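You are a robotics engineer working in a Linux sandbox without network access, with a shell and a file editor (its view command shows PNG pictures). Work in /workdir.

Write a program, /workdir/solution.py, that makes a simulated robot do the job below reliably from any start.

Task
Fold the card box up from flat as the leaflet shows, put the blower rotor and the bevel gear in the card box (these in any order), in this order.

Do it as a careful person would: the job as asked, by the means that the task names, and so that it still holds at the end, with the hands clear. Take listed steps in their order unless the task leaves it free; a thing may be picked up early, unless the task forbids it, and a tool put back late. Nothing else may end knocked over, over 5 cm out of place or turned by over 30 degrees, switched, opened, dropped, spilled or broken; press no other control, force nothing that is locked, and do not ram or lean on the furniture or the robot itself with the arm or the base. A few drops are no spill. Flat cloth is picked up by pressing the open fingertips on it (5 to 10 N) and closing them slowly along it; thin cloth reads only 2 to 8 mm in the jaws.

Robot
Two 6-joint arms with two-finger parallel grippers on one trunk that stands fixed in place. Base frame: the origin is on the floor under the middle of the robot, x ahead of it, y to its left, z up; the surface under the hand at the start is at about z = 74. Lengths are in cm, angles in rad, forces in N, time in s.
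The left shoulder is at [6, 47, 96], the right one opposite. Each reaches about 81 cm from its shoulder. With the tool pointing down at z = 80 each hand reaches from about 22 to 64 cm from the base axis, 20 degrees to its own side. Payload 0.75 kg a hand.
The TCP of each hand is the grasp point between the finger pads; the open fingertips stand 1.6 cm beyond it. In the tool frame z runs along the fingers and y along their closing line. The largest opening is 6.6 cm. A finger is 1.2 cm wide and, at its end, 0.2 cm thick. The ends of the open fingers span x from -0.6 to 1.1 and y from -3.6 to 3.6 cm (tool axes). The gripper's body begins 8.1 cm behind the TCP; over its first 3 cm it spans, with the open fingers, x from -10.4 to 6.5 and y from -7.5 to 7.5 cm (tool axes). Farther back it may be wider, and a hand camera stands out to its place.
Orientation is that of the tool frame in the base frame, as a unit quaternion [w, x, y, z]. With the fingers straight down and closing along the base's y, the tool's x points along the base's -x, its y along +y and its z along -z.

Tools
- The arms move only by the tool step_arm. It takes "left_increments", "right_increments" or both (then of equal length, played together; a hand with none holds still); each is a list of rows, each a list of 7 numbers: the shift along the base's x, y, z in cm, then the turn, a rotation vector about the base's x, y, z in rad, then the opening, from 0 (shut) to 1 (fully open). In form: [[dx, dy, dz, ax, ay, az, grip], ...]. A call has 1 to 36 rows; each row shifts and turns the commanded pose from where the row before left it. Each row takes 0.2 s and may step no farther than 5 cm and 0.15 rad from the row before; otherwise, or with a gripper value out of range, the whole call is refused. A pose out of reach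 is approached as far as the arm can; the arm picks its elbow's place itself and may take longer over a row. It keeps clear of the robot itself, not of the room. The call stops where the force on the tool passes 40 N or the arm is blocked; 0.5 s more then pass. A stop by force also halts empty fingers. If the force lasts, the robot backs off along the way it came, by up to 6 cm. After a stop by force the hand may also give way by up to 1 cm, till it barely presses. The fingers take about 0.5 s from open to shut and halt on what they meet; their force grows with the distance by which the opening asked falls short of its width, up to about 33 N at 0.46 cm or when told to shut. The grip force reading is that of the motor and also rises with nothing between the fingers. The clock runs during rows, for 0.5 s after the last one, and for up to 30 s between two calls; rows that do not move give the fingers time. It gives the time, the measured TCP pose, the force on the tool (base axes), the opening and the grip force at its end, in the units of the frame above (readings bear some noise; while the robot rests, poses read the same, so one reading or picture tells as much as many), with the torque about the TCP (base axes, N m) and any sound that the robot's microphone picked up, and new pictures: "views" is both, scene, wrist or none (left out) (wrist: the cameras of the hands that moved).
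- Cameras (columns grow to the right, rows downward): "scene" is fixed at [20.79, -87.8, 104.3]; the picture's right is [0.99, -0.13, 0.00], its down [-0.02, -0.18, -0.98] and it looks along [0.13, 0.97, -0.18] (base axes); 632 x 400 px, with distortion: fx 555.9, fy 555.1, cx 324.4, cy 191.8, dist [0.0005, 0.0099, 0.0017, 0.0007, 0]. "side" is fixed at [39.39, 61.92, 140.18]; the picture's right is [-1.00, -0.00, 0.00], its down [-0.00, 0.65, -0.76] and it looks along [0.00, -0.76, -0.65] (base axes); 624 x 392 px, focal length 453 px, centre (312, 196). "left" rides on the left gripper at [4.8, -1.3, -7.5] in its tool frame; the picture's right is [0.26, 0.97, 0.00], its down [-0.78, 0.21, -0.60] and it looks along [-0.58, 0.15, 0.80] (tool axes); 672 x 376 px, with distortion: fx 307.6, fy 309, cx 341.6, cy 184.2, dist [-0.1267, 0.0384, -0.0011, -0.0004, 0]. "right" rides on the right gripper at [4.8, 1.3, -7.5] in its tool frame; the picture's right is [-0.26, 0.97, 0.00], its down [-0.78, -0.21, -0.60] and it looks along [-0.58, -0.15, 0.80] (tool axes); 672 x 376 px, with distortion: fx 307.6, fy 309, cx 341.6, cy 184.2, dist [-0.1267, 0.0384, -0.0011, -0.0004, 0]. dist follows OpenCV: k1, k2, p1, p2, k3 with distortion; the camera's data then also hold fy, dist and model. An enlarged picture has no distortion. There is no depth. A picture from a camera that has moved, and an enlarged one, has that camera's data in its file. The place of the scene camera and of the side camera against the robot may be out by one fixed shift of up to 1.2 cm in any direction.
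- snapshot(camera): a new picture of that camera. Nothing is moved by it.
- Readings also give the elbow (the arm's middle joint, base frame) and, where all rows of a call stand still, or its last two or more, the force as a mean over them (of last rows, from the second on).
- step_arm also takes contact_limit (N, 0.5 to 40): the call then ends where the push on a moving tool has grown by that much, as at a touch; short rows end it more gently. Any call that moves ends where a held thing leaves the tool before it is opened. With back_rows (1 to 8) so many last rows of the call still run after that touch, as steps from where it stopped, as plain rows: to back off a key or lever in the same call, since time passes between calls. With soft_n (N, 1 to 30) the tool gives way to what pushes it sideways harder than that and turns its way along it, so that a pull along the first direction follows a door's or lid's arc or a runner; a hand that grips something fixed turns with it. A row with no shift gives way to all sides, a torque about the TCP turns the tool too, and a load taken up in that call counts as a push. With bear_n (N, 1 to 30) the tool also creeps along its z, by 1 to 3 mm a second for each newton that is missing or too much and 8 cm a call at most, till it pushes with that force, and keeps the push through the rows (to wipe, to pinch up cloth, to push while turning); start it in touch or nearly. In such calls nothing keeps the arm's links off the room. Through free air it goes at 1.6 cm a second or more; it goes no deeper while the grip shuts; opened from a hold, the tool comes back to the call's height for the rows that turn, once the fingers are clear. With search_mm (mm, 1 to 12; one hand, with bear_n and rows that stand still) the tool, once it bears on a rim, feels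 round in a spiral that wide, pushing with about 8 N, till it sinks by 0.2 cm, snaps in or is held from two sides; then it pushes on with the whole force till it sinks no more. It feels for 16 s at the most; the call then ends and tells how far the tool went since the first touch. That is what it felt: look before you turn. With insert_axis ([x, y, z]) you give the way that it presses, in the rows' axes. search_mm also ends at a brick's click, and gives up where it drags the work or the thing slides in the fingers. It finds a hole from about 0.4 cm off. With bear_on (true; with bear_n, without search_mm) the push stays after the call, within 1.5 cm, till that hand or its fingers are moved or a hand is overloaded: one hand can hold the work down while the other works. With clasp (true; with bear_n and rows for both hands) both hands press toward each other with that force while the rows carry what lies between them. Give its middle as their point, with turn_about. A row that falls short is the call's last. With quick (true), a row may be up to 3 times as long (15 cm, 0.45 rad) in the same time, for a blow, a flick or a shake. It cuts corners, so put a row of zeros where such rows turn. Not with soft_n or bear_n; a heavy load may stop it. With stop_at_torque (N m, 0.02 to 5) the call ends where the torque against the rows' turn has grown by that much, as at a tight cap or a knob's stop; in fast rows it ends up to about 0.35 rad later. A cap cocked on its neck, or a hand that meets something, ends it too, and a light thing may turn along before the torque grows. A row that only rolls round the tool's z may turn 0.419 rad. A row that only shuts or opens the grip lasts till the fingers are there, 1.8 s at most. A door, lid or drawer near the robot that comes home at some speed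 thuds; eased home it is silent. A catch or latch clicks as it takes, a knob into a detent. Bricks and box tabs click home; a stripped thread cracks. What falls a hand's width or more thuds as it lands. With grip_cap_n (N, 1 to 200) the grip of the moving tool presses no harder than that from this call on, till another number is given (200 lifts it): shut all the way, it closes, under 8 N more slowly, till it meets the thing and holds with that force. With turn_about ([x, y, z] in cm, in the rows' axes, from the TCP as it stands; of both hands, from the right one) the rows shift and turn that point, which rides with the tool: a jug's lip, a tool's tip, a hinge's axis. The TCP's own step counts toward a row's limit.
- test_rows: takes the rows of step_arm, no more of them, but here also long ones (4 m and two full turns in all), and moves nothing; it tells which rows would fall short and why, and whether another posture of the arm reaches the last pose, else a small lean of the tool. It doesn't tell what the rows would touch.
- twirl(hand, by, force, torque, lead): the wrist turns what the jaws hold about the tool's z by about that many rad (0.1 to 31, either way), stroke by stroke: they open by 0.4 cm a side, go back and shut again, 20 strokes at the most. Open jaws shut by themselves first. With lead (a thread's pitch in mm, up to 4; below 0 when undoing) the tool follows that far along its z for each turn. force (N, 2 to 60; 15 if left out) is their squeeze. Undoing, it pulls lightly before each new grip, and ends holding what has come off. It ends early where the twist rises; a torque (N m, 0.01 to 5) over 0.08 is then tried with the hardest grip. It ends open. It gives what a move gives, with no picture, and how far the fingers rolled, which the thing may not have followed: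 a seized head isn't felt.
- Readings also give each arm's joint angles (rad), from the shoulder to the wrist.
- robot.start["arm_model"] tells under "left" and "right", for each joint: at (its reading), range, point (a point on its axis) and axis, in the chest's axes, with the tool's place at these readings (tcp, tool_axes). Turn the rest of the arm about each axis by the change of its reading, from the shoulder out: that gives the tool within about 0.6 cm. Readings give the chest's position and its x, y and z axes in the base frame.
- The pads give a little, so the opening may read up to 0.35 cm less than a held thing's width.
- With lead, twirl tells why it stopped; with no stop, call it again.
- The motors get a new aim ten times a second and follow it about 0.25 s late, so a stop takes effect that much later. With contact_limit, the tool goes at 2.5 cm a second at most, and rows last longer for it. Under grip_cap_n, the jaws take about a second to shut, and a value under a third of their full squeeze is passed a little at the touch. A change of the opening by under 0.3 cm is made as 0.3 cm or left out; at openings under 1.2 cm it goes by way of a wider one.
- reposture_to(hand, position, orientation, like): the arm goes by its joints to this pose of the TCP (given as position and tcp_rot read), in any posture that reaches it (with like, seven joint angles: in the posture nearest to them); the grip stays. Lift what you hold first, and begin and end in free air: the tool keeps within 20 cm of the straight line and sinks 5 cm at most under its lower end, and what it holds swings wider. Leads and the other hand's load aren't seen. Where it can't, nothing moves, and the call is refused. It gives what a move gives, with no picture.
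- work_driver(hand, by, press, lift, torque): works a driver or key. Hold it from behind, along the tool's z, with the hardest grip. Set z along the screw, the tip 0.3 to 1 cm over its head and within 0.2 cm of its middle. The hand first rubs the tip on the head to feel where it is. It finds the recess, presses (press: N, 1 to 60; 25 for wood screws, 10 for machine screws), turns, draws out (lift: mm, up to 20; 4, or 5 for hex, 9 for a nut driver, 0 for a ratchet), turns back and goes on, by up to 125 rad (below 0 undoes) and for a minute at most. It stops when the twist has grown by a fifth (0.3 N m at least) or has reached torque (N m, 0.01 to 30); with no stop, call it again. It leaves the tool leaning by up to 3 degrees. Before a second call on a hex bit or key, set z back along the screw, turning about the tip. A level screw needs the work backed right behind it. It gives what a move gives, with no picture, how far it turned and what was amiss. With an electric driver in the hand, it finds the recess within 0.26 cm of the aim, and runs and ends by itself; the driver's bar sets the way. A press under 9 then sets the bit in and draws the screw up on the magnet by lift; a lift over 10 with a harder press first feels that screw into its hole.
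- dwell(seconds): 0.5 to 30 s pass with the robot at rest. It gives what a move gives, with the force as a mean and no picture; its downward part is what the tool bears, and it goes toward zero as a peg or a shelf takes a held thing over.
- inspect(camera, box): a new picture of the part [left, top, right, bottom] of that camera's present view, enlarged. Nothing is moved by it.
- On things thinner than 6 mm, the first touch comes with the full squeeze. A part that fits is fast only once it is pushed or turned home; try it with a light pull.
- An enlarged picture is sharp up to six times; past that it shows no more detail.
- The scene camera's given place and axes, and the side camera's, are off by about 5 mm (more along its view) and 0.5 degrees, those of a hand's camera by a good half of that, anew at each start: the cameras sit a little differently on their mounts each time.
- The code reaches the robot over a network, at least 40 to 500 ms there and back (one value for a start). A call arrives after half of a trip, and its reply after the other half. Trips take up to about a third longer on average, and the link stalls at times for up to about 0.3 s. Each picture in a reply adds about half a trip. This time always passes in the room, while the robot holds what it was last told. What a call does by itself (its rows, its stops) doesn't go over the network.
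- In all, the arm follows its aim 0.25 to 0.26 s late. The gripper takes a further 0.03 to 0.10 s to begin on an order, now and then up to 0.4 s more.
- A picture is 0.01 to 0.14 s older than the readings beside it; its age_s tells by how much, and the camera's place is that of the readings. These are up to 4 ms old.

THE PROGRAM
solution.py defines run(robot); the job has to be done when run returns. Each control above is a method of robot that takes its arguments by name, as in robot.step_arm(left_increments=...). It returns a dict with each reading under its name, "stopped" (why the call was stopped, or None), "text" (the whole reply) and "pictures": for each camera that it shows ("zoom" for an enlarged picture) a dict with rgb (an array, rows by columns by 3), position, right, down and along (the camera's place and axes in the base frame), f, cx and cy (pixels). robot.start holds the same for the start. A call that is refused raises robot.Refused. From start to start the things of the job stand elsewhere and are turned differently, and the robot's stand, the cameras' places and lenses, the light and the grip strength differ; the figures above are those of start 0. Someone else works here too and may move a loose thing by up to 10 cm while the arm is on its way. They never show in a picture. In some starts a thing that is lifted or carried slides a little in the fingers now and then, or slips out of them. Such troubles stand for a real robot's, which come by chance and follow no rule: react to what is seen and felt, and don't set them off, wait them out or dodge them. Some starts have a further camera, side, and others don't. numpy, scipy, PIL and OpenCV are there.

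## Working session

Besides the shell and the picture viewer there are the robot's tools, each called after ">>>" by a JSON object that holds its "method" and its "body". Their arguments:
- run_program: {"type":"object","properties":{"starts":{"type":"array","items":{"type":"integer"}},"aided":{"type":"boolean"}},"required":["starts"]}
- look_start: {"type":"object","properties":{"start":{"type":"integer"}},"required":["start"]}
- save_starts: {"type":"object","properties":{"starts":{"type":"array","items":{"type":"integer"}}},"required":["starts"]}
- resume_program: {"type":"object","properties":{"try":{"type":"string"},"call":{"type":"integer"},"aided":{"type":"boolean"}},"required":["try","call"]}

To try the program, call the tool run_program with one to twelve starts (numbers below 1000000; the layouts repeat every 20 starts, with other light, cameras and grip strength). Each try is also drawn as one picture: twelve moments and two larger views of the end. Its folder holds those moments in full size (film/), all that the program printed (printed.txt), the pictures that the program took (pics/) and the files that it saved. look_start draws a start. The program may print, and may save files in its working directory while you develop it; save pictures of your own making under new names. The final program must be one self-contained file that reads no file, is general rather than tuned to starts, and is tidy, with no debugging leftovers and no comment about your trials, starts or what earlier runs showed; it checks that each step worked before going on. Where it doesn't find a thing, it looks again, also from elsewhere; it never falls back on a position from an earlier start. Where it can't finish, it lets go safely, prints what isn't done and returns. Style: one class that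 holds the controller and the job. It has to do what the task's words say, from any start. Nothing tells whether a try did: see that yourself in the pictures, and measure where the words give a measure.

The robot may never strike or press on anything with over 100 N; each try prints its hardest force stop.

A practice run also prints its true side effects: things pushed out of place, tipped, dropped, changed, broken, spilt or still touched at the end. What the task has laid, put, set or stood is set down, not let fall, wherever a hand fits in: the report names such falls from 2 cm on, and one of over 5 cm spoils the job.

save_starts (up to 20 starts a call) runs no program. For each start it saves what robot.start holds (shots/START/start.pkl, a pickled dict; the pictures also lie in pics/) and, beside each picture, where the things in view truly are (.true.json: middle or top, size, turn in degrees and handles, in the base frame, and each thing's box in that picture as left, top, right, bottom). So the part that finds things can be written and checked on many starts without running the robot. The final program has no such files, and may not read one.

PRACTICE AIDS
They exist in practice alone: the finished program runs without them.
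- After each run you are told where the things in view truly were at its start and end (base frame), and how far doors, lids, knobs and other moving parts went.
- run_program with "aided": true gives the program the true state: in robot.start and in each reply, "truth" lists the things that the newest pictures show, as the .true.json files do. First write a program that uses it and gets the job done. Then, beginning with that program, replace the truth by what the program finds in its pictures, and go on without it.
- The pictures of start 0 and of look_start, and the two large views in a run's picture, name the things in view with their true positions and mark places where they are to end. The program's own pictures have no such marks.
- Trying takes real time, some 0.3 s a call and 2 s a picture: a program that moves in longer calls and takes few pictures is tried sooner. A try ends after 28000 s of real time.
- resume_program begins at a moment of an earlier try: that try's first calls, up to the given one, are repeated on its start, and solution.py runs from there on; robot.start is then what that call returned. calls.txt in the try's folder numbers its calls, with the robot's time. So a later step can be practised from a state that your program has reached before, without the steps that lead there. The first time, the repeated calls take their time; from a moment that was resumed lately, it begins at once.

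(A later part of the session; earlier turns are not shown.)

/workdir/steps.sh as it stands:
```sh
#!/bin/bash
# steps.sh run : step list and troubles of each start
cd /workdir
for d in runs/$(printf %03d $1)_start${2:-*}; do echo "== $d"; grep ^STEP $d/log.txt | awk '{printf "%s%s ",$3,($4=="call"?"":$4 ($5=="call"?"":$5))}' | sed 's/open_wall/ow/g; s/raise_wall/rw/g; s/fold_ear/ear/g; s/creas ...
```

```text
start 43: the program ran to its end; ended at 795 s after 412 calls; force stops 1, the hardest at 46 N; side effects: none; picture: runs/093_start43/film.png
truly, at the start (base frame, cm): card box middle [26.0, 19.8, 74.1], turned -66.0 degrees; blower rotor middle [25.2, -20.2, 75.7], turned -3.0 degrees; card box inside top [26.4, 19.9, 74.3], turned -66.0 degrees; bevel gear middle [25.6, -12.2, 75.6], turned -3.0 degrees; card box back wall middle [35.0, 23.8, 74.1], turned to 0.0 degrees (shut 90.0, open 0.0); card box left back ear middle [29.3, 36.0, 74.1], turned to 0.0 degrees (shut 90.0, open 0.0); card box right back ear middle [40.4, 11.4, 74.1], turned to 0.0 degrees (shut 90.0, open 0.0); card box left outer wall middle [20.3, 32.5, 74.1], turned to 0.0 degrees (shut 90.0, open 0.0); box leaflet middle [63.5, 19.4, 87.3], turned -107.0 degrees; card box left wall top middle [18.9, 35.7, 74.1], turned to 0.0 degrees (shut 90.0, open 0.0); order tray middle [25.4, -16.2, 74.6], turned -3.0 degrees; card box right outer wall middle [31.7, 7.0, 74.1], turned to 0.0 degrees (shut 90.0, open 0.0); card box right inner wall middle [34.6, 0.7, 74.1], turned to 0.0 degrees (shut 90.0, open 0.0); card box right front ear middle [22.7, 3.5, 74.1], turned to 0.0 degrees (shut 90.0, open 0.0); card box right wall top middle [33.2, 3.8, 74.1], turned to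 0.0 degrees (shut 90.0, open 0.0); card box left inner wall middle [17.4, 38.8, 74.1], turned to 0.0 degrees (shut 90.0, open 0.0)
truly, at the end (base frame, cm): card box middle [31.9, 5.6, 74.1], turned -88.0 degrees; blower rotor middle [31.7, 7.2, 75.6], turned -95.0 degrees; card box inside top [32.3, 5.6, 74.3], turned -88.0 degrees; bevel gear middle [31.6, 1.8, 75.5], turned -90.0 degrees; card box left wall top middle [31.5, 16.1, 80.5], turned to 86.9 degrees (shut 90.0, open 0.0); card box left outer wall middle [31.5, 16.4, 77.3], turned to 89.5 degrees (shut 90.0, open 0.0); card box left inner wall middle [31.5, 15.7, 77.4], turned to 92.5 degrees (shut 90.0, open 0.0); card box left front ear middle [27.6, 15.9, 77.4], turned to 89.5 degrees (shut 90.0, open 0.0); card box left back ear middle [35.3, 16.2, 77.3], turned to 89.6 degrees (shut 90.0, open 0.0); order tray middle [25.3, -17.2, 74.6], turned -3.0 degrees; card box right wall top middle [32.2, -4.9, 80.4], turned to 90.6 degrees (shut 90.0, open 0.0); folded teal t-shirt middle [52.2, -30.0, 79.2], turned -90.0 degrees; card box right outer wall middle [32.2, -5.3, 77.3], turned to 89.5 degrees (shut 90.0, open 0.0); card box right front ear middle [28.3, -5.1, 77.4], turned to 89.5 degrees (shut 90.0, open 0.0); card box right inner wall middle [32.2, -4.6, 77.3], turned to 88.7 degrees (shut 90.0, open 0.0); card box right back ear middle [36.0, -4.8, 77.3], turned to 89.6 degrees (shut 90.0, open 0.0)
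truly, parts that move: card box back wall turns from 90 (shut) to 0 (open) degrees: 0 at the start, 0 to 143.3 on the way, 87.8 at the end; card box left back ear turns from 90 (shut) to 0 (open) degrees: 0 at the start, -19.3 to 149.8 on the way, 89.6 at the end; card box right back ear turns from 90 (shut) to 0 (open) degrees: 0 at the start, -19.3 to 152.8 on the way, 89.6 at the end; card box left outer wall turns from 90 (shut) to 0 (open) degrees: 0 at the start, 0 to 90.4 on the way, 89.5 at the end; card box left wall top turns from 90 (shut) to 0 (open) degrees: 0 at the start, -0.1 to 98.3 on the way, 86.9 at the end; card box right outer wall turns from 90 (shut) to 0 (open) degrees: 0 at the start, 0 to 90.5 on the way, 89.5 at the end; card box right inner wall turns from 90 (shut) to 0 (open) degrees: 0 at the start, -0.1 to 110.5 on the way, 88.7 at the end; card box right front ear turns from 90 (shut) to 0 (open) degrees: 0 at the start, -11.8 to 155.8 on the way, 89.5 at the end
The box is folded and both parts are in it.

start 44: the program ran to its end; ended at 656 s after 378 calls; force stops 0; side effects: none; picture: runs/093_start44/film.png
truly, at the start (base frame, cm): card box middle [30.8, 16.9, 74.1], turned -103.0 degrees; blower rotor middle [26.4, -15.3, 75.7], turned -105.0 degrees; card box inside top [31.2, 16.8, 74.3], turned -103.0 degrees; bevel gear middle [34.2, -17.4, 75.6], turned -105.0 degrees; card box right inner wall middle [26.0, -3.5, 74.1], turned to 0.0 degrees (shut 90.0, open 0.0); card box right wall top middle [26.8, -0.1, 74.1], turned to 0.0 degrees (shut 90.0, open 0.0); order tray middle [30.3, -16.3, 74.6], turned -105.0 degrees; card box right outer wall middle [27.6, 3.2, 74.1], turned to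 0.0 degrees (shut 90.0, open 0.0); card box right back ear middle [37.1, 1.5, 74.1], turned to 0.0 degrees (shut 90.0, open 0.0); card box front wall middle [21.2, 19.1, 74.1], turned to 0.0 degrees (shut 90.0, open 0.0); card box right front ear middle [18.3, 6.0, 74.1], turned to 0.0 degrees (shut 90.0, open 0.0); card box back wall middle [40.3, 14.6, 74.1], turned to 0.0 degrees (shut 90.0, open 0.0); card box left outer wall middle [34.0, 30.5, 74.1], turned to 0.0 degrees (shut 90.0, open 0.0); card box left front ear middle [24.4, 32.2, 74.1], turned to 0.0 degrees (shut 90.0, open 0.0); card box left back ear middle [43.3, 27.8, 74.1], turned to 0.0 degrees (shut 90.0, open 0.0); card box left wall top middle [34.8, 33.9, 74.1], turned to 0.0 degrees (shut 90.0, open 0.0)
truly, at the end (base frame, cm): card box middle [32.3, 5.9, 74.1], turned -89.0 degrees; blower rotor middle [32.1, 7.4, 75.6], turned 166.0 degrees; card box inside top [32.7, 5.9, 74.3], turned -89.0 degrees; bevel gear middle [32.2, 2.1, 75.5], turned -103.0 degrees; card box left wall top middle [32.1, 16.4, 80.5], turned to 89.8 degrees (shut 90.0, open 0.0); card box left outer wall middle [32.0, 16.7, 77.3], turned to 89.5 degrees (shut 90.0, open 0.0); card box left front ear middle [28.2, 16.3, 77.3], turned to 89.6 degrees (shut 90.0, open 0.0); card box left inner wall middle [32.1, 16.0, 77.4], turned to 89.6 degrees (shut 90.0, open 0.0); card box left back ear middle [35.9, 16.5, 77.3], turned to 89.6 degrees (shut 90.0, open 0.0); order tray middle [30.1, -16.9, 74.6], turned -104.0 degrees; card box right wall top middle [32.5, -4.6, 80.5], turned to 87.6 degrees (shut 90.0, open 0.0); folded teal t-shirt middle [52.2, -30.0, 79.2], turned -90.0 degrees; card box right outer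 wall middle [32.5, -5.0, 77.3], turned to 89.5 degrees (shut 90.0, open 0.0); card box front wall middle [25.4, 5.8, 77.3], turned to 87.0 degrees (shut 90.0, open 0.0); card box right front ear middle [28.7, -4.7, 77.3], turned to 89.6 degrees (shut 90.0, open 0.0); card box right inner wall middle [32.5, -4.2, 77.4], turned to 91.7 degrees (shut 90.0, open 0.0)
truly, parts that move: card box right inner wall turns from 90 (shut) to 0 (open) degrees: 0 at the start, 0 to 110.2 on the way, 91.7 at the end; card box right wall top turns from 90 (shut) to 0 (open) degrees: 0 at the start, 0 to 98.6 on the way, 87.6 at the end; card box right outer wall turns from 90 (shut) to 0 (open) degrees: 0 at the start, 0 to 90.4 on the way, 89.5 at the end; card box right back ear turns from 90 (shut) to 0 (open) degrees: 0 at the start, -15.9 to 150.6 on the way, 89.6 at the end; card box front wall turns from 90 (shut) to 0 (open) degrees: 0 at the start, 0 to 146.2 on the way, 87 at the end; card box right front ear turns from 90 (shut) to 0 (open) degrees: 0 at the start, -27.4 to 154.4 on the way, 89.6 at the end; card box back wall turns from 90 (shut) to 0 (open) degrees: 0 at the start, 0 to 142.2 on the way, 87.4 at the end; card box left outer wall turns from 90 (shut) to 0 (open) degrees: 0 at the start, 0 to 90.4 on the way, 89.5 at the end
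The box is folded and both parts are in it.

start 45: the program ran to its end; ended at 618 s after 356 calls; force stops 0; side effects: none; picture: runs/093_start45/film.png
truly, at the start (base frame, cm): card box middle [42.6, 13.8, 74.1], turned -64.0 degrees; blower rotor middle [39.5, -24.9, 75.7], turned -79.0 degrees; card box inside top [43.0, 14.0, 74.3], turned -64.0 degrees; bevel gear middle [47.4, -23.4, 75.6], turned -79.0 degrees; order tray middle [43.5, -24.1, 74.6], turned -79.0 degrees; card box front wall middle [33.8, 9.4, 74.1], turned to 0.0 degrees (shut 90.0, open 0.0); card box left front ear middle [28.0, 21.6, 74.1], turned to 0.0 degrees (shut 90.0, open 0.0); card box left outer wall middle [36.4, 26.3, 74.1], turned to 0.0 degrees (shut 90.0, open 0.0); card box left wall top middle [34.9, 29.5, 74.1], turned to 0.0 degrees (shut 90.0, open 0.0); card box right front ear middle [39.9, -2.6, 74.1], turned to 0.0 degrees (shut 90.0, open 0.0); card box left inner wall middle [33.4, 32.6, 74.1], turned to 0.0 degrees (shut 90.0, open 0.0); card box back wall middle [51.4, 18.1, 74.1], turned to 0.0 degrees (shut 90.0, open 0.0); card box right inner wall middle [51.8, -5.0, 74.1], turned to 0.0 degrees (shut 90.0, open 0.0); card box left back ear middle [45.3, 30.1, 74.1], turned to 0.0 degrees (shut 90.0, open 0.0); card box right wall top middle [50.3, -1.9, 74.1], turned to 0.0 degrees (shut 90.0, open 0.0); card box right outer wall middle [48.8, 1.2, 74.1], turned to 0.0 degrees (shut 90.0, open 0.0)
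truly, at the end (base frame, cm): card box middle [33.0, 6.6, 74.1], turned -93.0 degrees; blower rotor middle [32.4, 8.4, 75.6], turned -78.0 degrees; card box inside top [33.4, 6.6, 74.3], turned -93.0 degrees; bevel gear middle [32.2, 2.5, 75.5], turned -82.0 degrees; card box left wall top middle [33.6, 17.1, 80.4], turned to 91.2 degrees (shut 90.0, open 0.0); card box left front ear middle [29.8, 17.3, 77.3], turned to 89.6 degrees (shut 90.0, open 0.0); card box left outer wall middle [33.6, 17.4, 77.3], turned to 89.5 degrees (shut 90.0, open 0.0); card box left inner wall middle [33.6, 16.7, 77.3], turned to 88.2 degrees (shut 90.0, open 0.0); card box left back ear middle [37.4, 16.9, 77.3], turned to 89.6 degrees (shut 90.0, open 0.0); order tray middle [41.5, -24.3, 74.6], turned -80.0 degrees; card box front wall middle [26.2, 7.0, 77.3], turned to 87.0 degrees (shut 90.0, open 0.0); card box right wall top middle [32.4, -3.9, 80.4], turned to 94.2 degrees (shut 90.0, open 0.0); card box back wall middle [39.8, 6.2, 77.3], turned to 87.4 degrees (shut 90.0, open 0.0); card box right outer wall middle [32.4, -4.2, 77.3], turned to 89.6 degrees (shut 90.0, open 0.0); card box right back ear middle [36.2, -4.1, 77.3], turned to 89.6 degrees (shut 90.0, open 0.0); card box right front ear middle [28.6, -3.7, 77.3], turned to 89.6 degrees (shut 90.0, open 0.0)
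truly, parts that move: card box front wall turns from 90 (shut) to 0 (open) degrees: 0 at the start, 0 to 145.4 on the way, 87 at the end; card box left front ear turns from 90 (shut) to 0 (open) degrees: 0 at the start, -25 to 153 on the way, 89.6 at the end; card box left outer wall turns from 90 (shut) to 0 (open) degrees: 0 at the start, 0 to 90.4 on the way, 89.5 at the end; card box left wall top turns from 90 (shut) to 0 (open) degrees: 0 at the start, 0 to 99.2 on the way, 91.2 at the end; card box right front ear turns from 90 (shut) to 0 (open) degrees: 0 at the start, -25 to 159.2 on the way, 89.6 at the end; card box left inner wall turns from 90 (shut) to 0 (open) degrees: 0 at the start, 0 to 109.4 on the way, 88.2 at the end; card box back wall turns from 90 (shut) to 0 (open) degrees: 0 at the start, 0 to 147 on the way, 87.4 at the end; card box right inner wall turns from 90 (shut) to 0 (open) degrees: 0 at the start, 0 to 109.6 on the way, 85.2 at the end
The box is folded and both parts are in it.

start 48: the program ran to its end; ended at 585 s after 381 calls; force stops 0; side effects: none; picture: runs/093_start48/film.png
truly, at the start (base frame, cm): card box middle [28.0, 8.8, 74.1], turned -107.0 degrees; blower rotor middle [26.7, -22.7, 75.7], turned -97.0 degrees; card box inside top [28.3, 8.7, 74.3], turned -107.0 degrees; bevel gear middle [34.6, -23.7, 75.6], turned -97.0 degrees; folded teal t-shirt middle [52.2, -40.0, 79.2], turned -90.0 degrees; folded teal t-shirt middle [53.3, -40.1, 77.1], turned -89.0 degrees; card box back wall middle [37.4, 6.0, 74.1], turned to 0.0 degrees (shut 90.0, open 0.0); folded teal t-shirt middle [52.4, -39.8, 75.0], turned -91.0 degrees; card box left back ear middle [41.1, 18.9, 74.1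], turned to 0.0 degrees (shut 90.0, open 0.0); card box left outer wall middle [32.0, 22.2, 74.1], turned to 0.0 degrees (shut 90.0, open 0.0); card box right back ear middle [33.4, -6.9, 74.1], turned to 0.0 degrees (shut 90.0, open 0.0); card box front wall middle [18.6, 11.6, 74.1], turned to 0.0 degrees (shut 90.0, open 0.0); card box right outer wall middle [23.9, -4.6, 74.1], turned to 0.0 degrees (shut 90.0, open 0.0); order tray middle [30.7, -23.2, 74.6], turned -97.0 degrees; card box left wall top middle [33.0, 25.5, 74.1], turned to 0.0 degrees (shut 90.0, open 0.0); card box right wall top middle [22.9, -8.0, 74.1], turned to 0.0 degrees (shut 90.0, open 0.0)
truly, at the end (base frame, cm): card box middle [31.9, 6.5, 74.1], turned -90.0 degrees; blower rotor middle [31.9, 8.3, 75.6], turned 174.0 degrees; card box inside top [32.3, 6.5, 74.3], turned -90.0 degrees; bevel gear middle [31.7, 2.6, 75.5], turned -97.0 degrees; card box left wall top middle [32.0, 17.0, 80.5], turned to 88.3 degrees (shut 90.0, open 0.0); card box left outer wall middle [32.0, 17.3, 77.3], turned to 89.5 degrees (shut 90.0, open 0.0); card box left front ear middle [28.1, 17.0, 77.3], turned to 89.6 degrees (shut 90.0, open 0.0); card box left inner wall middle [32.0, 16.6, 77.4], turned to 91.0 degrees (shut 90.0, open 0.0); card box left back ear middle [35.7, 17.0, 77.3], turned to 89.6 degrees (shut 90.0, open 0.0); order tray middle [30.1, -23.0, 74.6], turned -98.0 degrees; card box right wall top middle [31.9, -4.1, 80.4], turned to 90.9 degrees (shut 90.0, open 0.0); card box front wall middle [25.1, 6.5, 77.3], turned to 86.8 degrees (shut 90.0, open 0.0); card box back wall middle [38.7, 6.4, 77.3], turned to 88.1 degrees (shut 90.0, open 0.0); card box right outer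 wall middle [31.9, -4.4, 77.3], turned to 89.5 degrees (shut 90.0, open 0.0); card box right front ear middle [28.1, -4.0, 77.3], turned to 89.6 degrees (shut 90.0, open 0.0); card box right inner wall middle [31.9, -3.7, 77.3], turned to 88.5 degrees (shut 90.0, open 0.0)
truly, parts that move: card box back wall turns from 90 (shut) to 0 (open) degrees: 0 at the start, 0 to 142.2 on the way, 88.1 at the end; card box left back ear turns from 90 (shut) to 0 (open) degrees: 0 at the start, -15.9 to 150.4 on the way, 89.6 at the end; card box left outer wall turns from 90 (shut) to 0 (open) degrees: 0 at the start, -0.4 to 90.4 on the way, 89.5 at the end; card box right back ear turns from 90 (shut) to 0 (open) degrees: 0 at the start, -15.9 to 158.7 on the way, 89.6 at the end; card box front wall turns from 90 (shut) to 0 (open) degrees: 0 at the start, 0 to 145.9 on the way, 86.8 at the end; card box right outer wall turns from 90 (shut) to 0 (open) degrees: 0 at the start, 0 to 90.5 on the way, 89.5 at the end; card box left wall top turns from 90 (shut) to 0 (open) degrees: 0 at the start, 0 to 99.5 on the way, 88.3 at the end; card box right wall top turns from 90 (shut) to 0 (open) degrees: 0 at the start, 0 to 99.4 on the way, 90.9 at the end
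The box is folded and both parts are in it.

start 49: the program ran to its end; ended at 707 s after 399 calls; force stops 0; side effects: none; picture: runs/093_start49/film.png
truly, at the start (base frame, cm): card box middle [34.0, 18.8, 74.1], turned -67.0 degrees; blower rotor middle [38.0, -21.7, 75.7], turned -68.0 degrees; card box inside top [34.4, 19.0, 74.3], turned -67.0 degrees; bevel gear middle [45.4, -18.6, 75.6], turned -68.0 degrees; card box right inner wall middle [42.1, -0.4, 74.1], turned to 0.0 degrees (shut 90.0, open 0.0); card box right front ear middle [30.3, 2.7, 74.1], turned to 0.0 degrees (shut 90.0, open 0.0); order tray middle [41.7, -20.1, 74.6], turned -68.0 degrees; card box right wall top middle [40.8, 2.7, 74.1], turned to 0.0 degrees (shut 90.0, open 0.0); card box right outer wall middle [39.4, 6.0, 74.1], turned to 0.0 degrees (shut 90.0, open 0.0); card box back wall middle [43.0, 22.7, 74.1], turned to 0.0 degrees (shut 90.0, open 0.0); card box front wall middle [24.9, 15.0, 74.1], turned to 0.0 degrees (shut 90.0, open 0.0); card box left outer wall middle [28.5, 31.7, 74.1], turned to 0.0 degrees (shut 90.0, open 0.0); card box right back ear middle [48.2, 10.2, 74.1], turned to 0.0 degrees (shut 90.0, open 0.0); card box left back ear middle [37.6, 35.0, 74.1], turned to 0.0 degrees (shut 90.0, open 0.0); card box left wall top middle [27.2, 35.0, 74.1], turned to 0.0 degrees (shut 90.0, open 0.0); card box left front ear middle [19.8, 27.5, 74.1], turned to 0.0 degrees (shut 90.0, open 0.0)
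truly, at the end (base frame, cm): card box middle [32.0, 6.9, 74.2], turned -90.0 degrees; blower rotor middle [32.5, 8.6, 75.6], turned -67.0 degrees; card box inside top [32.4, 6.9, 74.3], turned -90.0 degrees; bevel gear middle [32.3, 3.3, 75.5], turned -68.0 degrees; card box left wall top middle [31.9, 17.4, 80.4], turned to 94.8 degrees (shut 90.0, open 0.0); card box left outer wall middle [31.9, 17.8, 77.3], turned to 89.6 degrees (shut 90.0, open 0.0); card box left inner wall middle [31.9, 17.0, 77.3], turned to 84.5 degrees (shut 90.0, open 0.0); card box left front ear middle [28.1, 17.4, 77.3], turned to 89.6 degrees (shut 90.0, open 0.0); card box left back ear middle [35.7, 17.5, 77.3], turned to 89.6 degrees (shut 90.0, open 0.0); order tray middle [41.8, -20.1, 74.6], turned -68.0 degrees; card box right wall top middle [32.1, -3.6, 80.5], turned to 87.7 degrees (shut 90.0, open 0.0); card box front wall middle [25.2, 6.9, 77.3], turned to 87.0 degrees (shut 90.0, open 0.0); card box back wall middle [38.8, 7.0, 77.3], turned to 87.5 degrees (shut 90.0, open 0.0); card box right outer wall middle [32.1, -3.9, 77.3], turned to 89.5 degrees (shut 90.0, open 0.0); card box right front ear middle [28.3, -3.6, 77.3], turned to 89.6 degrees (shut 90.0, open 0.0); card box right inner wall middle [32.1, -3.2, 77.4], turned to 91.6 degrees (shut 90.0, open 0.0)
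truly, parts that move: card box right inner wall turns from 90 (shut) to 0 (open) degrees: 0 at the start, 0 to 107.7 on the way, 91.6 at the end; card box right front ear turns from 90 (shut) to 0 (open) degrees: 0 at the start, -26.4 to 144.8 on the way, 89.6 at the end; card box right wall top turns from 90 (shut) to 0 (open) degrees: 0 at the start, 0 to 98.3 on the way, 87.7 at the end; card box right outer wall turns from 90 (shut) to 0 (open) degrees: 0 at the start, 0 to 90.5 on the way, 89.5 at the end; card box back wall turns from 90 (shut) to 0 (open) degrees: 0 at the start, 0 to 152.5 on the way, 87.5 at the end; card box front wall turns from 90 (shut) to 0 (open) degrees: 0 at the start, 0 to 145.9 on the way, 87 at the end; card box left outer wall turns from 90 (shut) to 0 (open) degrees: 0 at the start, 0 to 90.4 on the way, 89.6 at the end; card box right back ear turns from 90 (shut) to 0 (open) degrees: 0 at the start, -49.5 to 158.3 on the way, 89.6 at the end
The box is folded and both parts are in it.

start 50: the program ran to its end; ended at 664 s after 380 calls; force stops 0; side effects: none; picture: runs/093_start50/film.png
truly, at the start (base frame, cm): card box middle [35.0, 14.2, 74.1], turned -90.0 degrees; blower rotor middle [31.6, -16.5, 75.7], turned -112.0 degrees; card box inside top [35.4, 14.2, 74.3], turned -90.0 degrees; bevel gear middle [39.0, -19.5, 75.6], turned -112.0 degrees; card box right inner wall middle [35.0, -6.7, 74.1], turned to 0.0 degrees (shut 90.0, open 0.0); order tray middle [35.3, -18.0, 74.6], turned -112.0 degrees; card box right wall top middle [35.0, -3.3, 74.1], turned to 0.0 degrees (shut 90.0, open 0.0); card box right outer wall middle [35.0, 0.2, 74.1], turned to 0.0 degrees (shut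 90.0, open 0.0); card box right front ear middle [25.3, 0.7, 74.1], turned to 0.0 degrees (shut 90.0, open 0.0); card box front wall middle [25.2, 14.2, 74.1], turned to 0.0 degrees (shut 90.0, open 0.0); card box right back ear middle [44.7, 0.7, 74.1], turned to 0.0 degrees (shut 90.0, open 0.0); card box left front ear middle [25.4, 27.7, 74.1], turned to 0.0 degrees (shut 90.0, open 0.0); card box back wall middle [44.9, 14.2, 74.1], turned to 0.0 degrees (shut 90.0, open 0.0); card box left outer wall middle [35.1, 28.2, 74.1], turned to 0.0 degrees (shut 90.0, open 0.0); card box left wall top middle [35.1, 31.7, 74.1], turned to 0.0 degrees (shut 90.0, open 0.0); card box left back ear middle [44.7, 27.7, 74.1], turned to 0.0 degrees (shut 90.0, open 0.0)
truly, at the end (base frame, cm): card box middle [32.5, 6.5, 74.1], turned -90.0 degrees; blower rotor middle [32.1, 8.2, 75.6], turned -109.0 degrees; card box inside top [32.9, 6.5, 74.3], turned -90.0 degrees; bevel gear middle [32.0, 2.7, 75.5], turned -112.0 degrees; card box left wall top middle [32.5, 17.1, 80.5], turned to 86.5 degrees (shut 90.0, open 0.0); card box left outer wall middle [32.5, 17.4, 77.3], turned to 89.5 degrees (shut 90.0, open 0.0); card box left front ear middle [28.7, 17.1, 77.3], turned to 89.6 degrees (shut 90.0, open 0.0); card box left inner wall middle [32.5, 16.7, 77.4], turned to 92.8 degrees (shut 90.0, open 0.0); card box left back ear middle [36.3, 17.0, 77.3], turned to 89.6 degrees (shut 90.0, open 0.0); order tray middle [34.4, -17.9, 74.6], turned -113.0 degrees; card box front wall middle [25.6, 6.6, 77.3], turned to 87.0 degrees (shut 90.0, open 0.0); card box right wall top middle [32.4, -4.0, 80.5], turned to 89.1 degrees (shut 90.0, open 0.0); card box back wall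 middle [39.2, 6.5, 77.3], turned to 88.2 degrees (shut 90.0, open 0.0); card box right outer wall middle [32.4, -4.3, 77.3], turned to 89.5 degrees (shut 90.0, open 0.0); card box right front ear middle [28.6, -4.0, 77.3], turned to 89.6 degrees (shut 90.0, open 0.0); card box right inner wall middle [32.4, -3.6, 77.4], turned to 90.3 degrees (shut 90.0, open 0.0)
truly, parts that move: card box right inner wall turns from 90 (shut) to 0 (open) degrees: 0 at the start, 0 to 109.5 on the way, 90.3 at the end; card box right wall top turns from 90 (shut) to 0 (open) degrees: 0 at the start, 0 to 99.3 on the way, 89.1 at the end; card box right outer wall turns from 90 (shut) to 0 (open) degrees: 0 at the start, 0 to 90.5 on the way, 89.5 at the end; card box right front ear turns from 90 (shut) to 0 (open) degrees: 0 at the start, -28.1 to 155.1 on the way, 89.6 at the end; card box front wall turns from 90 (shut) to 0 (open) degrees: 0 at the start, 0 to 147.1 on the way, 87 at the end; card box right back ear turns from 90 (shut) to 0 (open) degrees: 0 at the start, -23.3 to 156.1 on the way, 89.6 at the end; card box left front ear turns from 90 (shut) to 0 (open) degrees: 0 at the start, -28.1 to 148.1 on the way, 89.6 at the end; card box back wall turns from 90 (shut) to 0 (open) degrees: 0 at the start, 0 to 144.8 on the way, 88.2 at the end
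The box is folded and both parts are in it.

start 51: the program ran to its end; ended at 604 s after 366 calls; force stops 0; side effects: none; picture: runs/093_start51/film.png
truly, at the start (base frame, cm): card box middle [40.7, 1.0, 74.1], turned -102.0 degrees; blower rotor middle [32.9, -31.3, 75.7], turned -168.0 degrees; card box inside top [41.1, 1.0, 74.3], turned -102.0 degrees; bevel gear middle [34.6, -39.1, 75.6], turned -168.0 degrees; card box front wall middle [31.1, 3.1, 74.1], turned to 0.0 degrees (shut 90.0, open 0.0); order tray middle [33.8, -35.2, 74.6], turned -168.0 degrees; card box right front ear middle [28.4, -10.1, 74.1], turned to 0.0 degrees (shut 90.0, open 0.0); card box left front ear middle [34.1, 16.3, 74.1], turned to 0.0 degrees (shut 90.0, open 0.0); card box right outer wall middle [37.8, -12.6, 74.1], turned to 0.0 degrees (shut 90.0, open 0.0); card box left outer wall middle [43.7, 14.7, 74.1], turned to 0.0 degrees (shut 90.0, open 0.0); card box back wall middle [50.3, -1.0, 74.1], turned to 0.0 degrees (shut 90.0, open 0.0); card box right inner wall middle [36.3, -19.4, 74.1], turned to 0.0 degrees (shut 90.0, open 0.0); card box right wall top middle [37.0, -16.1, 74.1], turned to 0.0 degrees (shut 90.0, open 0.0); card box left wall top middle [44.4, 18.1, 74.1], turned to 0.0 degrees (shut 90.0, open 0.0); card box right back ear middle [47.3, -14.2, 74.1], turned to 0.0 degrees (shut 90.0, open 0.0); card box left back ear middle [53.0, 12.2, 74.1], turned to 0.0 degrees (shut 90.0, open 0.0)
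truly, at the end (base frame, cm): card box middle [31.8, 6.2, 74.1], turned -88.0 degrees; blower rotor middle [31.6, 8.0, 75.6], turned -169.0 degrees; card box inside top [32.2, 6.2, 74.3], turned -88.0 degrees; bevel gear middle [31.6, 2.4, 75.5], turned -167.0 degrees; card box left wall top middle [31.6, 16.7, 80.5], turned to 87.1 degrees (shut 90.0, open 0.0); card box left outer wall middle [31.5, 17.1, 77.3], turned to 89.5 degrees (shut 90.0, open 0.0); card box left front ear middle [27.7, 16.6, 77.3], turned to 89.6 degrees (shut 90.0, open 0.0); card box left inner wall middle [31.6, 16.3, 77.4], turned to 92.2 degrees (shut 90.0, open 0.0); card box left back ear middle [35.3, 16.8, 77.2], turned to 89.6 degrees (shut 90.0, open 0.0); order tray middle [34.9, -34.9, 74.6], turned -167.0 degrees; card box right wall top middle [32.1, -4.3, 80.5], turned to 87.4 degrees (shut 90.0, open 0.0); card box front wall middle [25.0, 6.0, 77.3], turned to 86.9 degrees (shut 90.0, open 0.0); card box right outer wall middle [32.1, -4.6, 77.3], turned to 89.5 degrees (shut 90.0, open 0.0); card box right front ear middle [28.3, -4.4, 77.3], turned to 89.6 degrees (shut 90.0, open 0.0); card box back wall middle [38.5, 6.4, 77.3], turned to 89.2 degrees (shut 90.0, open 0.0); card box right inner wall middle [32.1, -3.9, 77.4], turned to 92.0 degrees (shut 90.0, open 0.0)
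truly, parts that move: card box front wall turns from 90 (shut) to 0 (open) degrees: 0 at the start, 0 to 146.8 on the way, 86.9 at the end; card box right front ear turns from 90 (shut) to 0 (open) degrees: 0 at the start, -27.9 to 149.2 on the way, 89.6 at the end; card box left front ear turns from 90 (shut) to 0 (open) degrees: 0 at the start, -27.9 to 146.1 on the way, 89.6 at the end; card box right outer wall turns from 90 (shut) to 0 (open) degrees: 0 at the start, -0.5 to 90.4 on the way, 89.5 at the end; card box left outer wall turns from 90 (shut) to 0 (open) degrees: 0 at the start, 0 to 90.4 on the way, 89.5 at the end; card box back wall turns from 90 (shut) to 0 (open) degrees: 0 at the start, 0 to 145.6 on the way, 89.2 at the end; card box right inner wall turns from 90 (shut) to 0 (open) degrees: 0 at the start, 0 to 107.5 on the way, 92 at the end; card box right wall top turns from 90 (shut) to 0 (open) degrees: 0 at the start, 0 to 98.4 on the way, 87.4 at the end
The box is folded and both parts are in it.

start 52: the program ran to its end; ended at 686 s after 356 calls; force stops 0; side effects: none; picture: runs/093_start52/film.png
truly, at the start (base frame, cm): card box middle [31.8, 13.2, 74.1], turned -103.0 degrees; blower rotor middle [23.5, -17.2, 75.7], turned -107.0 degrees; card box inside top [32.2, 13.1, 74.3], turned -103.0 degrees; bevel gear middle [31.1, -19.5, 75.6], turned -107.0 degrees; card box back wall middle [41.4, 11.1, 74.1], turned to 0.0 degrees (shut 90.0, open 0.0); card box left back ear middle [44.2, 24.3, 74.1], turned to 0.0 degrees (shut 90.0, open 0.0); card box left outer wall middle [34.9, 26.9, 74.1], turned to 0.0 degrees (shut 90.0, open 0.0); card box left wall top middle [35.7, 30.3, 74.1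], turned to 0.0 degrees (shut 90.0, open 0.0); card box front wall middle [22.2, 15.4, 74.1], turned to 0.0 degrees (shut 90.0, open 0.0); card box left inner wall middle [36.4, 33.6, 74.1], turned to 0.0 degrees (shut 90.0, open 0.0); card box left front ear middle [25.4, 28.5, 74.1], turned to 0.0 degrees (shut 90.0, open 0.0); box leaflet middle [64.4, 17.2, 87.3], turned -104.0 degrees; card box right back ear middle [38.3, -2.0, 74.1], turned to 0.0 degrees (shut 90.0, open 0.0); card box right outer wall middle [28.7, -0.4, 74.1], turned to 0.0 degrees (shut 90.0, open 0.0); order tray middle [27.3, -18.4, 74.6], turned -107.0 degrees; card box right wall top middle [28.0, -3.8, 74.1], turned to 0.0 degrees (shut 90.0, open 0.0)
truly, at the end (base frame, cm): card box middle [32.3, 5.9, 74.1], turned -90.0 degrees; blower rotor middle [32.2, 7.8, 75.6], turned 166.0 degrees; card box inside top [32.7, 5.9, 74.3], turned -90.0 degrees; bevel gear middle [32.3, 2.0, 75.5], turned 167.0 degrees; card box left wall top middle [32.2, 16.4, 80.5], turned to 87.0 degrees (shut 90.0, open 0.0); card box left outer wall middle [32.2, 16.8, 77.3], turned to 89.5 degrees (shut 90.0, open 0.0); card box left front ear middle [28.3, 16.4, 77.4], turned to 89.5 degrees (shut 90.0, open 0.0); card box left inner wall middle [32.2, 16.1, 77.4], turned to 92.3 degrees (shut 90.0, open 0.0); card box left back ear middle [36.0, 16.5, 77.3], turned to 89.6 degrees (shut 90.0, open 0.0); order tray middle [27.1, -17.7, 74.6], turned -105.0 degrees; card box right wall top middle [32.4, -4.6, 80.5], turned to 87.6 degrees (shut 90.0, open 0.0); folded teal t-shirt middle [52.2, -30.0, 79.2], turned -90.0 degrees; card box right outer wall middle [32.4, -4.9, 77.3], turned to 89.5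 degrees (shut 90.0, open 0.0); card box front wall middle [25.4, 5.9, 77.3], turned to 86.2 degrees (shut 90.0, open 0.0); card box right front ear middle [28.5, -4.6, 77.4], turned to 89.5 degrees (shut 90.0, open 0.0); card box right inner wall middle [32.4, -4.2, 77.4], turned to 91.7 degrees (shut 90.0, open 0.0)
truly, parts that move: card box back wall turns from 90 (shut) to 0 (open) degrees: 0 at the start, 0 to 149.2 on the way, 88.1 at the end; card box left back ear turns from 90 (shut) to 0 (open) degrees: 0 at the start, -37.3 to 151 on the way, 89.6 at the end; card box left outer wall turns from 90 (shut) to 0 (open) degrees: 0 at the start, 0 to 90.4 on the way, 89.5 at the end; card box left wall top turns from 90 (shut) to 0 (open) degrees: 0 at the start, 0 to 100 on the way, 87 at the end; card box front wall turns from 90 (shut) to 0 (open) degrees: 0 at the start, 0 to 145.4 on the way, 86.2 at the end; card box left inner wall turns from 90 (shut) to 0 (open) degrees: 0 at the start, -0.1 to 106.5 on the way, 92.3 at the end; card box left front ear turns from 90 (shut) to 0 (open) degrees: 0 at the start, -25 to 149.4 on the way, 89.5 at the end; card box right back ear turns from 90 (shut) to 0 (open) degrees: 0 at the start, -37.3 to 163 on the way, 89.6 at the end
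The box is folded and both parts are in it.

start 53: the program ran to its end; ended at 676 s after 360 calls; force stops 0; side effects: none; picture: runs/093_start53/film.png
truly, at the start (base frame, cm): card box middle [35.3, 26.6, 74.1], turned -66.0 degrees; blower rotor middle [22.0, -6.6, 75.7], turned -100.0 degrees; card box inside top [35.6, 26.8, 74.3], turned -66.0 degrees; bevel gear middle [29.9, -7.9, 75.6], turned -100.0 degrees; order tray middle [25.9, -7.3, 74.6], turned -100.0 degrees; card box right front ear middle [31.9, 10.4, 74.1], turned to 0.0 degrees (shut 90.0, open 0.0); card box left back ear middle [38.6, 42.9, 74.1], turned to 0.0 degrees (shut 90.0, open 0.0); card box left outer wall middle [29.5, 39.4, 74.1], turned to 0.0 degrees (shut 90.0, open 0.0); card box left wall top middle [28.1, 42.6, 74.1], turned to 0.0 degrees (shut 90.0, open 0.0); card box left inner wall middle [26.7, 45.7, 74.1], turned to 0.0 degrees (shut 90.0, open 0.0); card box right inner wall middle [43.8, 7.5, 74.1], turned to 0.0 degrees (shut 90.0, open 0.0); card box right wall top middle [42.4, 10.7, 74.1], turned to 0.0 degrees (shut 90.0, open 0.0); card box right outer wall middle [41.0, 13.9, 74.1], turned to 0.0 degrees (shut 90.0, open 0.0); card box back wall middle [44.2, 30.6, 74.1], turned to 0.0 degrees (shut 90.0, open 0.0); card box left front ear middle [20.9, 35.0, 74.1], turned to 0.0 degrees (shut 90.0, open 0.0); card box front wall middle [26.3, 22.6, 74.1], turned to 0.0 degrees (shut 90.0, open 0.0)
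truly, at the end (base frame, cm): card box middle [33.3, 9.4, 74.1], turned -88.0 degrees; blower rotor middle [33.5, 11.8, 75.6], turned 173.0 degrees; card box inside top [33.7, 9.4, 74.3], turned -88.0 degrees; bevel gear middle [33.7, 5.4, 75.5], turned -180.0 degrees; card box left wall top middle [33.0, 19.9, 80.5], turned to 87.6 degrees (shut 90.0, open 0.0); card box left front ear middle [29.1, 19.8, 77.4], turned to 89.5 degrees (shut 90.0, open 0.0); card box left outer wall middle [32.9, 20.3, 77.3], turned to 89.5 degrees (shut 90.0, open 0.0); card box left inner wall middle [33.0, 19.6, 77.4], turned to 91.7 degrees (shut 90.0, open 0.0); card box left back ear middle [36.8, 20.1, 77.3], turned to 89.6 degrees (shut 90.0, open 0.0); card box front wall middle [26.5, 9.2, 77.3], turned to 86.4 degrees (shut 90.0, open 0.0); card box back wall middle [40.1, 9.7, 77.3], turned to 87.2 degrees (shut 90.0, open 0.0); folded teal t-shirt middle [52.2, -25.0, 79.2], turned -90.0 degrees; card box right wall top middle [33.7, -1.1, 80.5], turned to 87.0 degrees (shut 90.0, open 0.0); folded teal t-shirt middle [53.3, -25.1, 77.1], turned -89.0 degrees; order tray middle [25.8, -6.6, 74.6], turned -97.0 degrees; folded teal t-shirt middle [52.5, -24.8, 75.0], turned -91.0 degrees
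truly, parts that move: card box right front ear turns from 90 (shut) to 0 (open) degrees: 0 at the start, -18.7 to 152.4 on the way, 89.6 at the end; card box left back ear turns from 90 (shut) to 0 (open) degrees: 0 at the start, -19.1 to 149.3 on the way, 89.6 at the end; card box left outer wall turns from 90 (shut) to 0 (open) degrees: 0 at the start, -0.1 to 90.4 on the way, 89.5 at the end; card box left wall top turns from 90 (shut) to 0 (open) degrees: 0 at the start, 0 to 99.4 on the way, 87.6 at the end; card box left inner wall turns from 90 (shut) to 0 (open) degrees: 0 at the start, -0.1 to 109.7 on the way, 91.7 at the end; card box right inner wall turns from 90 (shut) to 0 (open) degrees: 0 at the start, 0 to 109.7 on the way, 92.3 at the end; card box right wall top turns from 90 (shut) to 0 (open) degrees: 0 at the start, 0 to 98.8 on the way, 87 at the end; card box right outer wall turns from 90 (shut) to 0 (open) degrees: 0 at the start, 0 to 90.5 on the way, 89.5 at the end
The box is folded and both parts are in it.
```

```bash
cd /workdir && ./steps.sh 93
```

```text
== runs/093_start40
survey slide survey ow1 rw1 st39.0 ow-1 ow-1 rw-1 ear-11 ear11 ear-1-1 ear1-1 sq-1 cf-1 rf-1 cf1 rf1 pickrotor placerotor pickgear placegear 
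== runs/093_start41
survey slide survey ow1 rw1 st39.0 ow-1 rw-1 ear-11 ear11 ear-1-1 ear1-1 ear1-1 sq-1 cf-1 rf-1 cf1 rf1 pickrotor survey pickrotor survey pickrotor survey pickrotor survey pickrotor survey pickrotor survey 
FAILED RuntimeError('the blower rotor is not where it was') ['pick_part:1227'] 
FAILED RuntimeError('the blower rotor is not where it was') ['pick_part:1227'] 
FAILED RuntimeError('the blower rotor is not where it was') ['pick_part:1227'] 
FAILED RuntimeError('the blower rotor is not where it was') ['pick_part:1227'] 
FAILED RuntimeError('the blower rotor is not where it was') ['pick_part:1227'] 
FAILED RuntimeError('the blower rotor is not where it was') ['pick_part:1227'] 
== runs/093_start42
survey slide survey ow1 rw1 st39.0 ow-1 rw-1 ear-11 ear11 ear-1-1 ear1-1 sq-1 cf-1 rf-1 cf1 rf1 pickrotor placerotor pickgear placegear 
== runs/093_start43
survey slide survey ow1 ow1 rw1 st39.0 survey st39.0 ow-1 ow-1 rw-1 ear-11 ear11 ear-1-1 ear1-1 sq-1 cf-1 rf-1 cf1 rf1 pickrotor placerotor pickgear placegear 
  # ['stops so far: 1, the hardest at 46 N', 'stopped in row 3 (right hand): the force on the tool passed its limit at 46 N (the readings are from after the stop); the commanded pose is now the measured one']
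FAILED RuntimeError('a move was stopped') ['straighten:913', 'pinch_wall:886', 'withdraw:689', 'travel:683', 'move:646'] 
== runs/093_start44
survey slide survey ow1 rw1 st39.0 ow-1 ow-1 rw-1 ear-11 ear11 ear-1-1 ear1-1 sq-1 cf-1 rf-1 cf1 rf1 pickrotor placerotor pickgear placegear 
== runs/093_start45
survey slide survey ow1 rw1 st39.0 ow-1 ow-1 rw-1 ear-11 ear11 ear-1-1 ear1-1 sq-1 cf-1 rf-1 cf1 rf1 pickrotor placerotor pickgear placegear 
== runs/093_start48
survey slide survey ow1 rw1 st39.0 ow-1 ow-1 rw-1 ear-11 ear11 ear-1-1 ear1-1 sq-1 cf-1 rf-1 cf1 rf1 pickrotor placerotor pickgear placegear 
== runs/093_start49
survey slide survey ow1 rw1 st39.0 ow-1 ow-1 rw-1 survey ear-11 ear11 ear-1-1 ear1-1 sq-1 cf-1 rf-1 cf1 rf1 pickrotor placerotor pickgear placegear 
FAILED RuntimeError('the box does not look as it should') ['raise_wall:996', 'look:727', 'adopt:719'] 
== runs/093_start50
survey slide survey ow1 rw1 st39.0 ow-1 ow-1 rw-1 ear-11 ear11 ear-1-1 ear1-1 sq-1 cf-1 rf-1 cf1 rf1 pickrotor placerotor pickgear placegear 
== runs/093_start51
survey slide survey ow1 rw1 st39.0 ow-1 ow-1 rw-1 ear-11 ear11 ear-1-1 ear1-1 sq-1 cf-1 rf-1 cf1 rf1 pickrotor placerotor pickgear placegear 
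== runs/093_start52
survey slide survey ow1 rw1 st39.0 ow-1 rw-1 ear-11 ear11 ear-1-1 ear1-1 sq-1 cf-1 rf-1 cf1 rf1 pickrotor placerotor pickgear placegear 
== runs/093_start53
survey slide survey ow1 rw1 st39.0 ow-1 rw-1 ear-11 ear11 ear-1-1 ear1-1 sq-1 cf-1 rf-1 cf1 rf1 pickrotor placerotor pickgear placegear 
  # ["right hand out of reach, approached as far as the arm can: row 13 (row 13: the arm would meet the robot's body; short by 0.9 cm and 0.0 rad)"]
FAILED RuntimeError('a pose was out of reach') ['slide_blank:874', 'move:651'] 
```

```bash
cd /workdir && grep -n "STEP 2[0-3]" runs/093_start41/log.txt; sed -n '/STEP 20/,$p' runs/093_start41/log.txt | cut -c1-200 | head -50; cat t25.py
```

```text
229:STEP 20 survey  call 323 t541 | 
236:STEP 21 pick_part blower rotor call 330 t549 | 
242:STEP 22 survey  call 334 t560 | 
249:STEP 23 pick_part blower rotor call 340 t566 | 
STEP 20 survey  call 323 t541 | 
 look56 l 40+156/121 39+175/121 box [33.4 13.3  1.9] dz 0.08 w [-5.7  2.8  3.1] F83 B87 rf90 lf90 rb90 lb90 Ro93 Rt85 Ri95 Lo90 Lt85 Li95
 look57 l 30+144/134 31+163/134 box [33.3 12.1  4.1] dz 0.07 w [-5.4  2.6  3. ] F83 B87 rf90 lf90 rb90 lb90 Ro91 Rt85 Ri95 Lo92 Lt85 Li95
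 look58 r 85+190/26 box [33.3 12.1  4.1] dz -0.05 w [ 2.1 -0.1 -3.2] F83 B87 rf90 lf90 rb90 lb90 Ro91 Rt85 Ri95 Lo92 Lt85 Li95
 look59 r 263+52/16 box [33.3 12.1  4.1] dz -0.05 w [ 2.6  2.7 -3. ] F83 B87 rf90 lf90 rb90 lb90 Ro91 Rt85 Ri95 Lo92 Lt85 Li95
 part blower rotor 0.85 [27.94 -7.85 74.  ] None
 part bevel gear 0.84 [ 29.55 -14.52  74.  ] None
STEP 21 pick_part blower rotor call 330 t549 | 
 axes right (-90, 0, -27)
 axes right (-90, 0, -27, 90)
 part blower rotor 0.53 [26.69 -7.71 74.  ] None
FAILED RuntimeError('the blower rotor is not where it was') ['pick_part:1227'] 
 pic 61
STEP 22 survey  call 334 t560 | 
 look62 l 40+158/120 40+174/121 box [33.4 13.5  1.9] dz 0.10 w [-5.3  2.8  3.1] F84 B87 rf90 lf90 rb90 lb90 Ro93 Rt85 Ri95 Lo90 Lt85 Li95
 look63 l 27+146/131 27+161/130 box [33.4 12.2  4.1] dz 0.08 w [-5.4  2.6  3. ] F81 B89 rf90 lf90 rb90 lb90 Ro91 Rt85 Ri95 Lo92 Lt85 Li95
 look64 r 65+186/26 box [33.4 12.2  4.1] dz -0.05 w [ 2.1 -0.4 -3.2] F81 B89 rf90 lf90 rb90 lb90 Ro91 Rt85 Ri95 Lo92 Lt85 Li95
 look65 r 256+52/12 box [33.4 12.2  4.1] dz -0.05 w [ 2.5  2.7 -3. ] F81 B89 rf90 lf90 rb90 lb90 Ro91 Rt85 Ri95 Lo92 Lt85 Li95
 part blower rotor 0.87 [28.01 -7.8  74.  ] None
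 part bevel gear 0.84 [ 29.52 -14.56  74.  ] None
STEP 23 pick_part blower rotor call 340 t566 | 
 axes right (-90, 0, -27)
 axes right (-90, 0, -27, 90)
 part blower rotor 0.52 [26.73 -7.7  74.  ] None
FAILED RuntimeError('the blower rotor is not where it was') ['pick_part:1227'] 
 pic 67
STEP 24 survey  call 344 t578 | 
 look68 l 43+152/121 44+164/140 box [33.5 13.4  1.9] dz 0.10 w [-5.6  2.7  3. ] F83 B87 rf90 lf90 rb90 lb90 Ro93 Rt85 Ri95 Lo90 Lt85 Li95
 look69 l 29+148/129 29+166/128 box [33.5 12.2  4.1] dz 0.09 w [-5.4  2.5  3. ] F81 B89 rf90 lf90 rb90 lb90 Ro91 Rt85 Ri95 Lo92 Lt85 Li95
 look70 r 83+192/24 box [33.5 12.2  4.1] dz -0.05 w [ 2.1 -0.6 -3.2] F81 B89 rf90 lf90 rb90 lb90 Ro91 Rt85 Ri95 Lo92 Lt85 Li95
 look71 r 224+50/15 box [33.5 12.2  4.1] dz -0.04 w [ 2.7  2.4 -3. ] F81 B89 rf90 lf90 rb90 lb90 Ro91 Rt85 Ri95 Lo92 Lt85 Li95
 part blower rotor 0.82 [27.93 -7.86 74.  ] None
 part bevel gear 0.85 [ 29.41 -14.49  74.  ] None
STEP 25 pick_part blower rotor call 350 t584 | 
 axes right (-90, 0, -27)
 axes right (-90, 0, -27, 90)
 part blower rotor 0.53 [26.68 -7.69 74.  ] None
FAILED RuntimeError('the blower rotor is not where it was') ['pick_part:1227'] 
 pic 73
STEP 26 survey  call 354 t595 | 
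 look74 l 45+156/121 45+176/123 box [33.4 13.5  1.8] dz 0.10 w [-5.5  2.6  3. ] F83 B87 rf90 lf90 rb90 lb90 Ro93 Rt85 Ri95 Lo90 Lt85 Li95
 look75 l 31+149/128 30+167/133 box [33.5 12.1  4.1] dz 0.08 w [-5.5  2.5  3. ] F81 B89 rf90 lf90 rb90 lb90 Ro91 Rt85 Ri95 Lo92 Lt85 Li95
 look76 r 68+185/24 box [33.5 12.1  4.1] dz -0.05 w [ 2.6 -0.1 -3.3] F81 B89 rf90 lf90 rb90 lb90 Ro91 Rt85 Ri95 Lo92 Lt85 Li95
 look77 r 236+53/15 box [33.5 12.1  4.1] dz -0.04 w [ 2.6  2.4 -3. ] F81 B89 rf90 lf90 rb90 lb90 Ro91 Rt85 Ri95 Lo92 Lt85 Li95
 part blower rotor 0.82 [27.91 -7.91 74.  ] None
 part bevel gear 0.85 [ 29.51 -14.45  74.  ] None
STEP 27 pick_part blower rotor call 360 t601 | 
 axes right (-90, 0, -27)
 axes right (-90, 0, -27, 90)
 part blower rotor 0.48 [26.83 -7.73 74.  ] None
from t12 import *
import cv2
def unpack(d):
    v=types.SimpleNamespace(K=d['K'],eye=d['eye'],axes=d['axes'],pivot=d['pivot'],valid=d['valid'],offset=np.zeros(3),twist=np.eye(3)); sort_colours(v,d['rgb'].astype(np.float32)); return v
if __name__=='__main__':
  ims=[]
  for a in sys.argv[1:]:
    r,s,n=a.split(':'); d=pickle.load(open(f'runs/{int(r):03d}_start{s}/look{int(n):03d}.pkl','rb')); v=unpack(d['views'][0])
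    im=np.clip(255*(v.rgb[:,:,::-1]/255)**.7,0,255).astype(np.uint8); m=im.copy()
    m[v.parts['blower rotor']]=(0,0,255); m[v.parts['bevel gear']]=(255,0,0); ims.append(np.hstack([im,m]))
    print([find_part(v,p) for p in PARTS])
  cv2.imwrite('v/a.png',np.vstack(ims))
```

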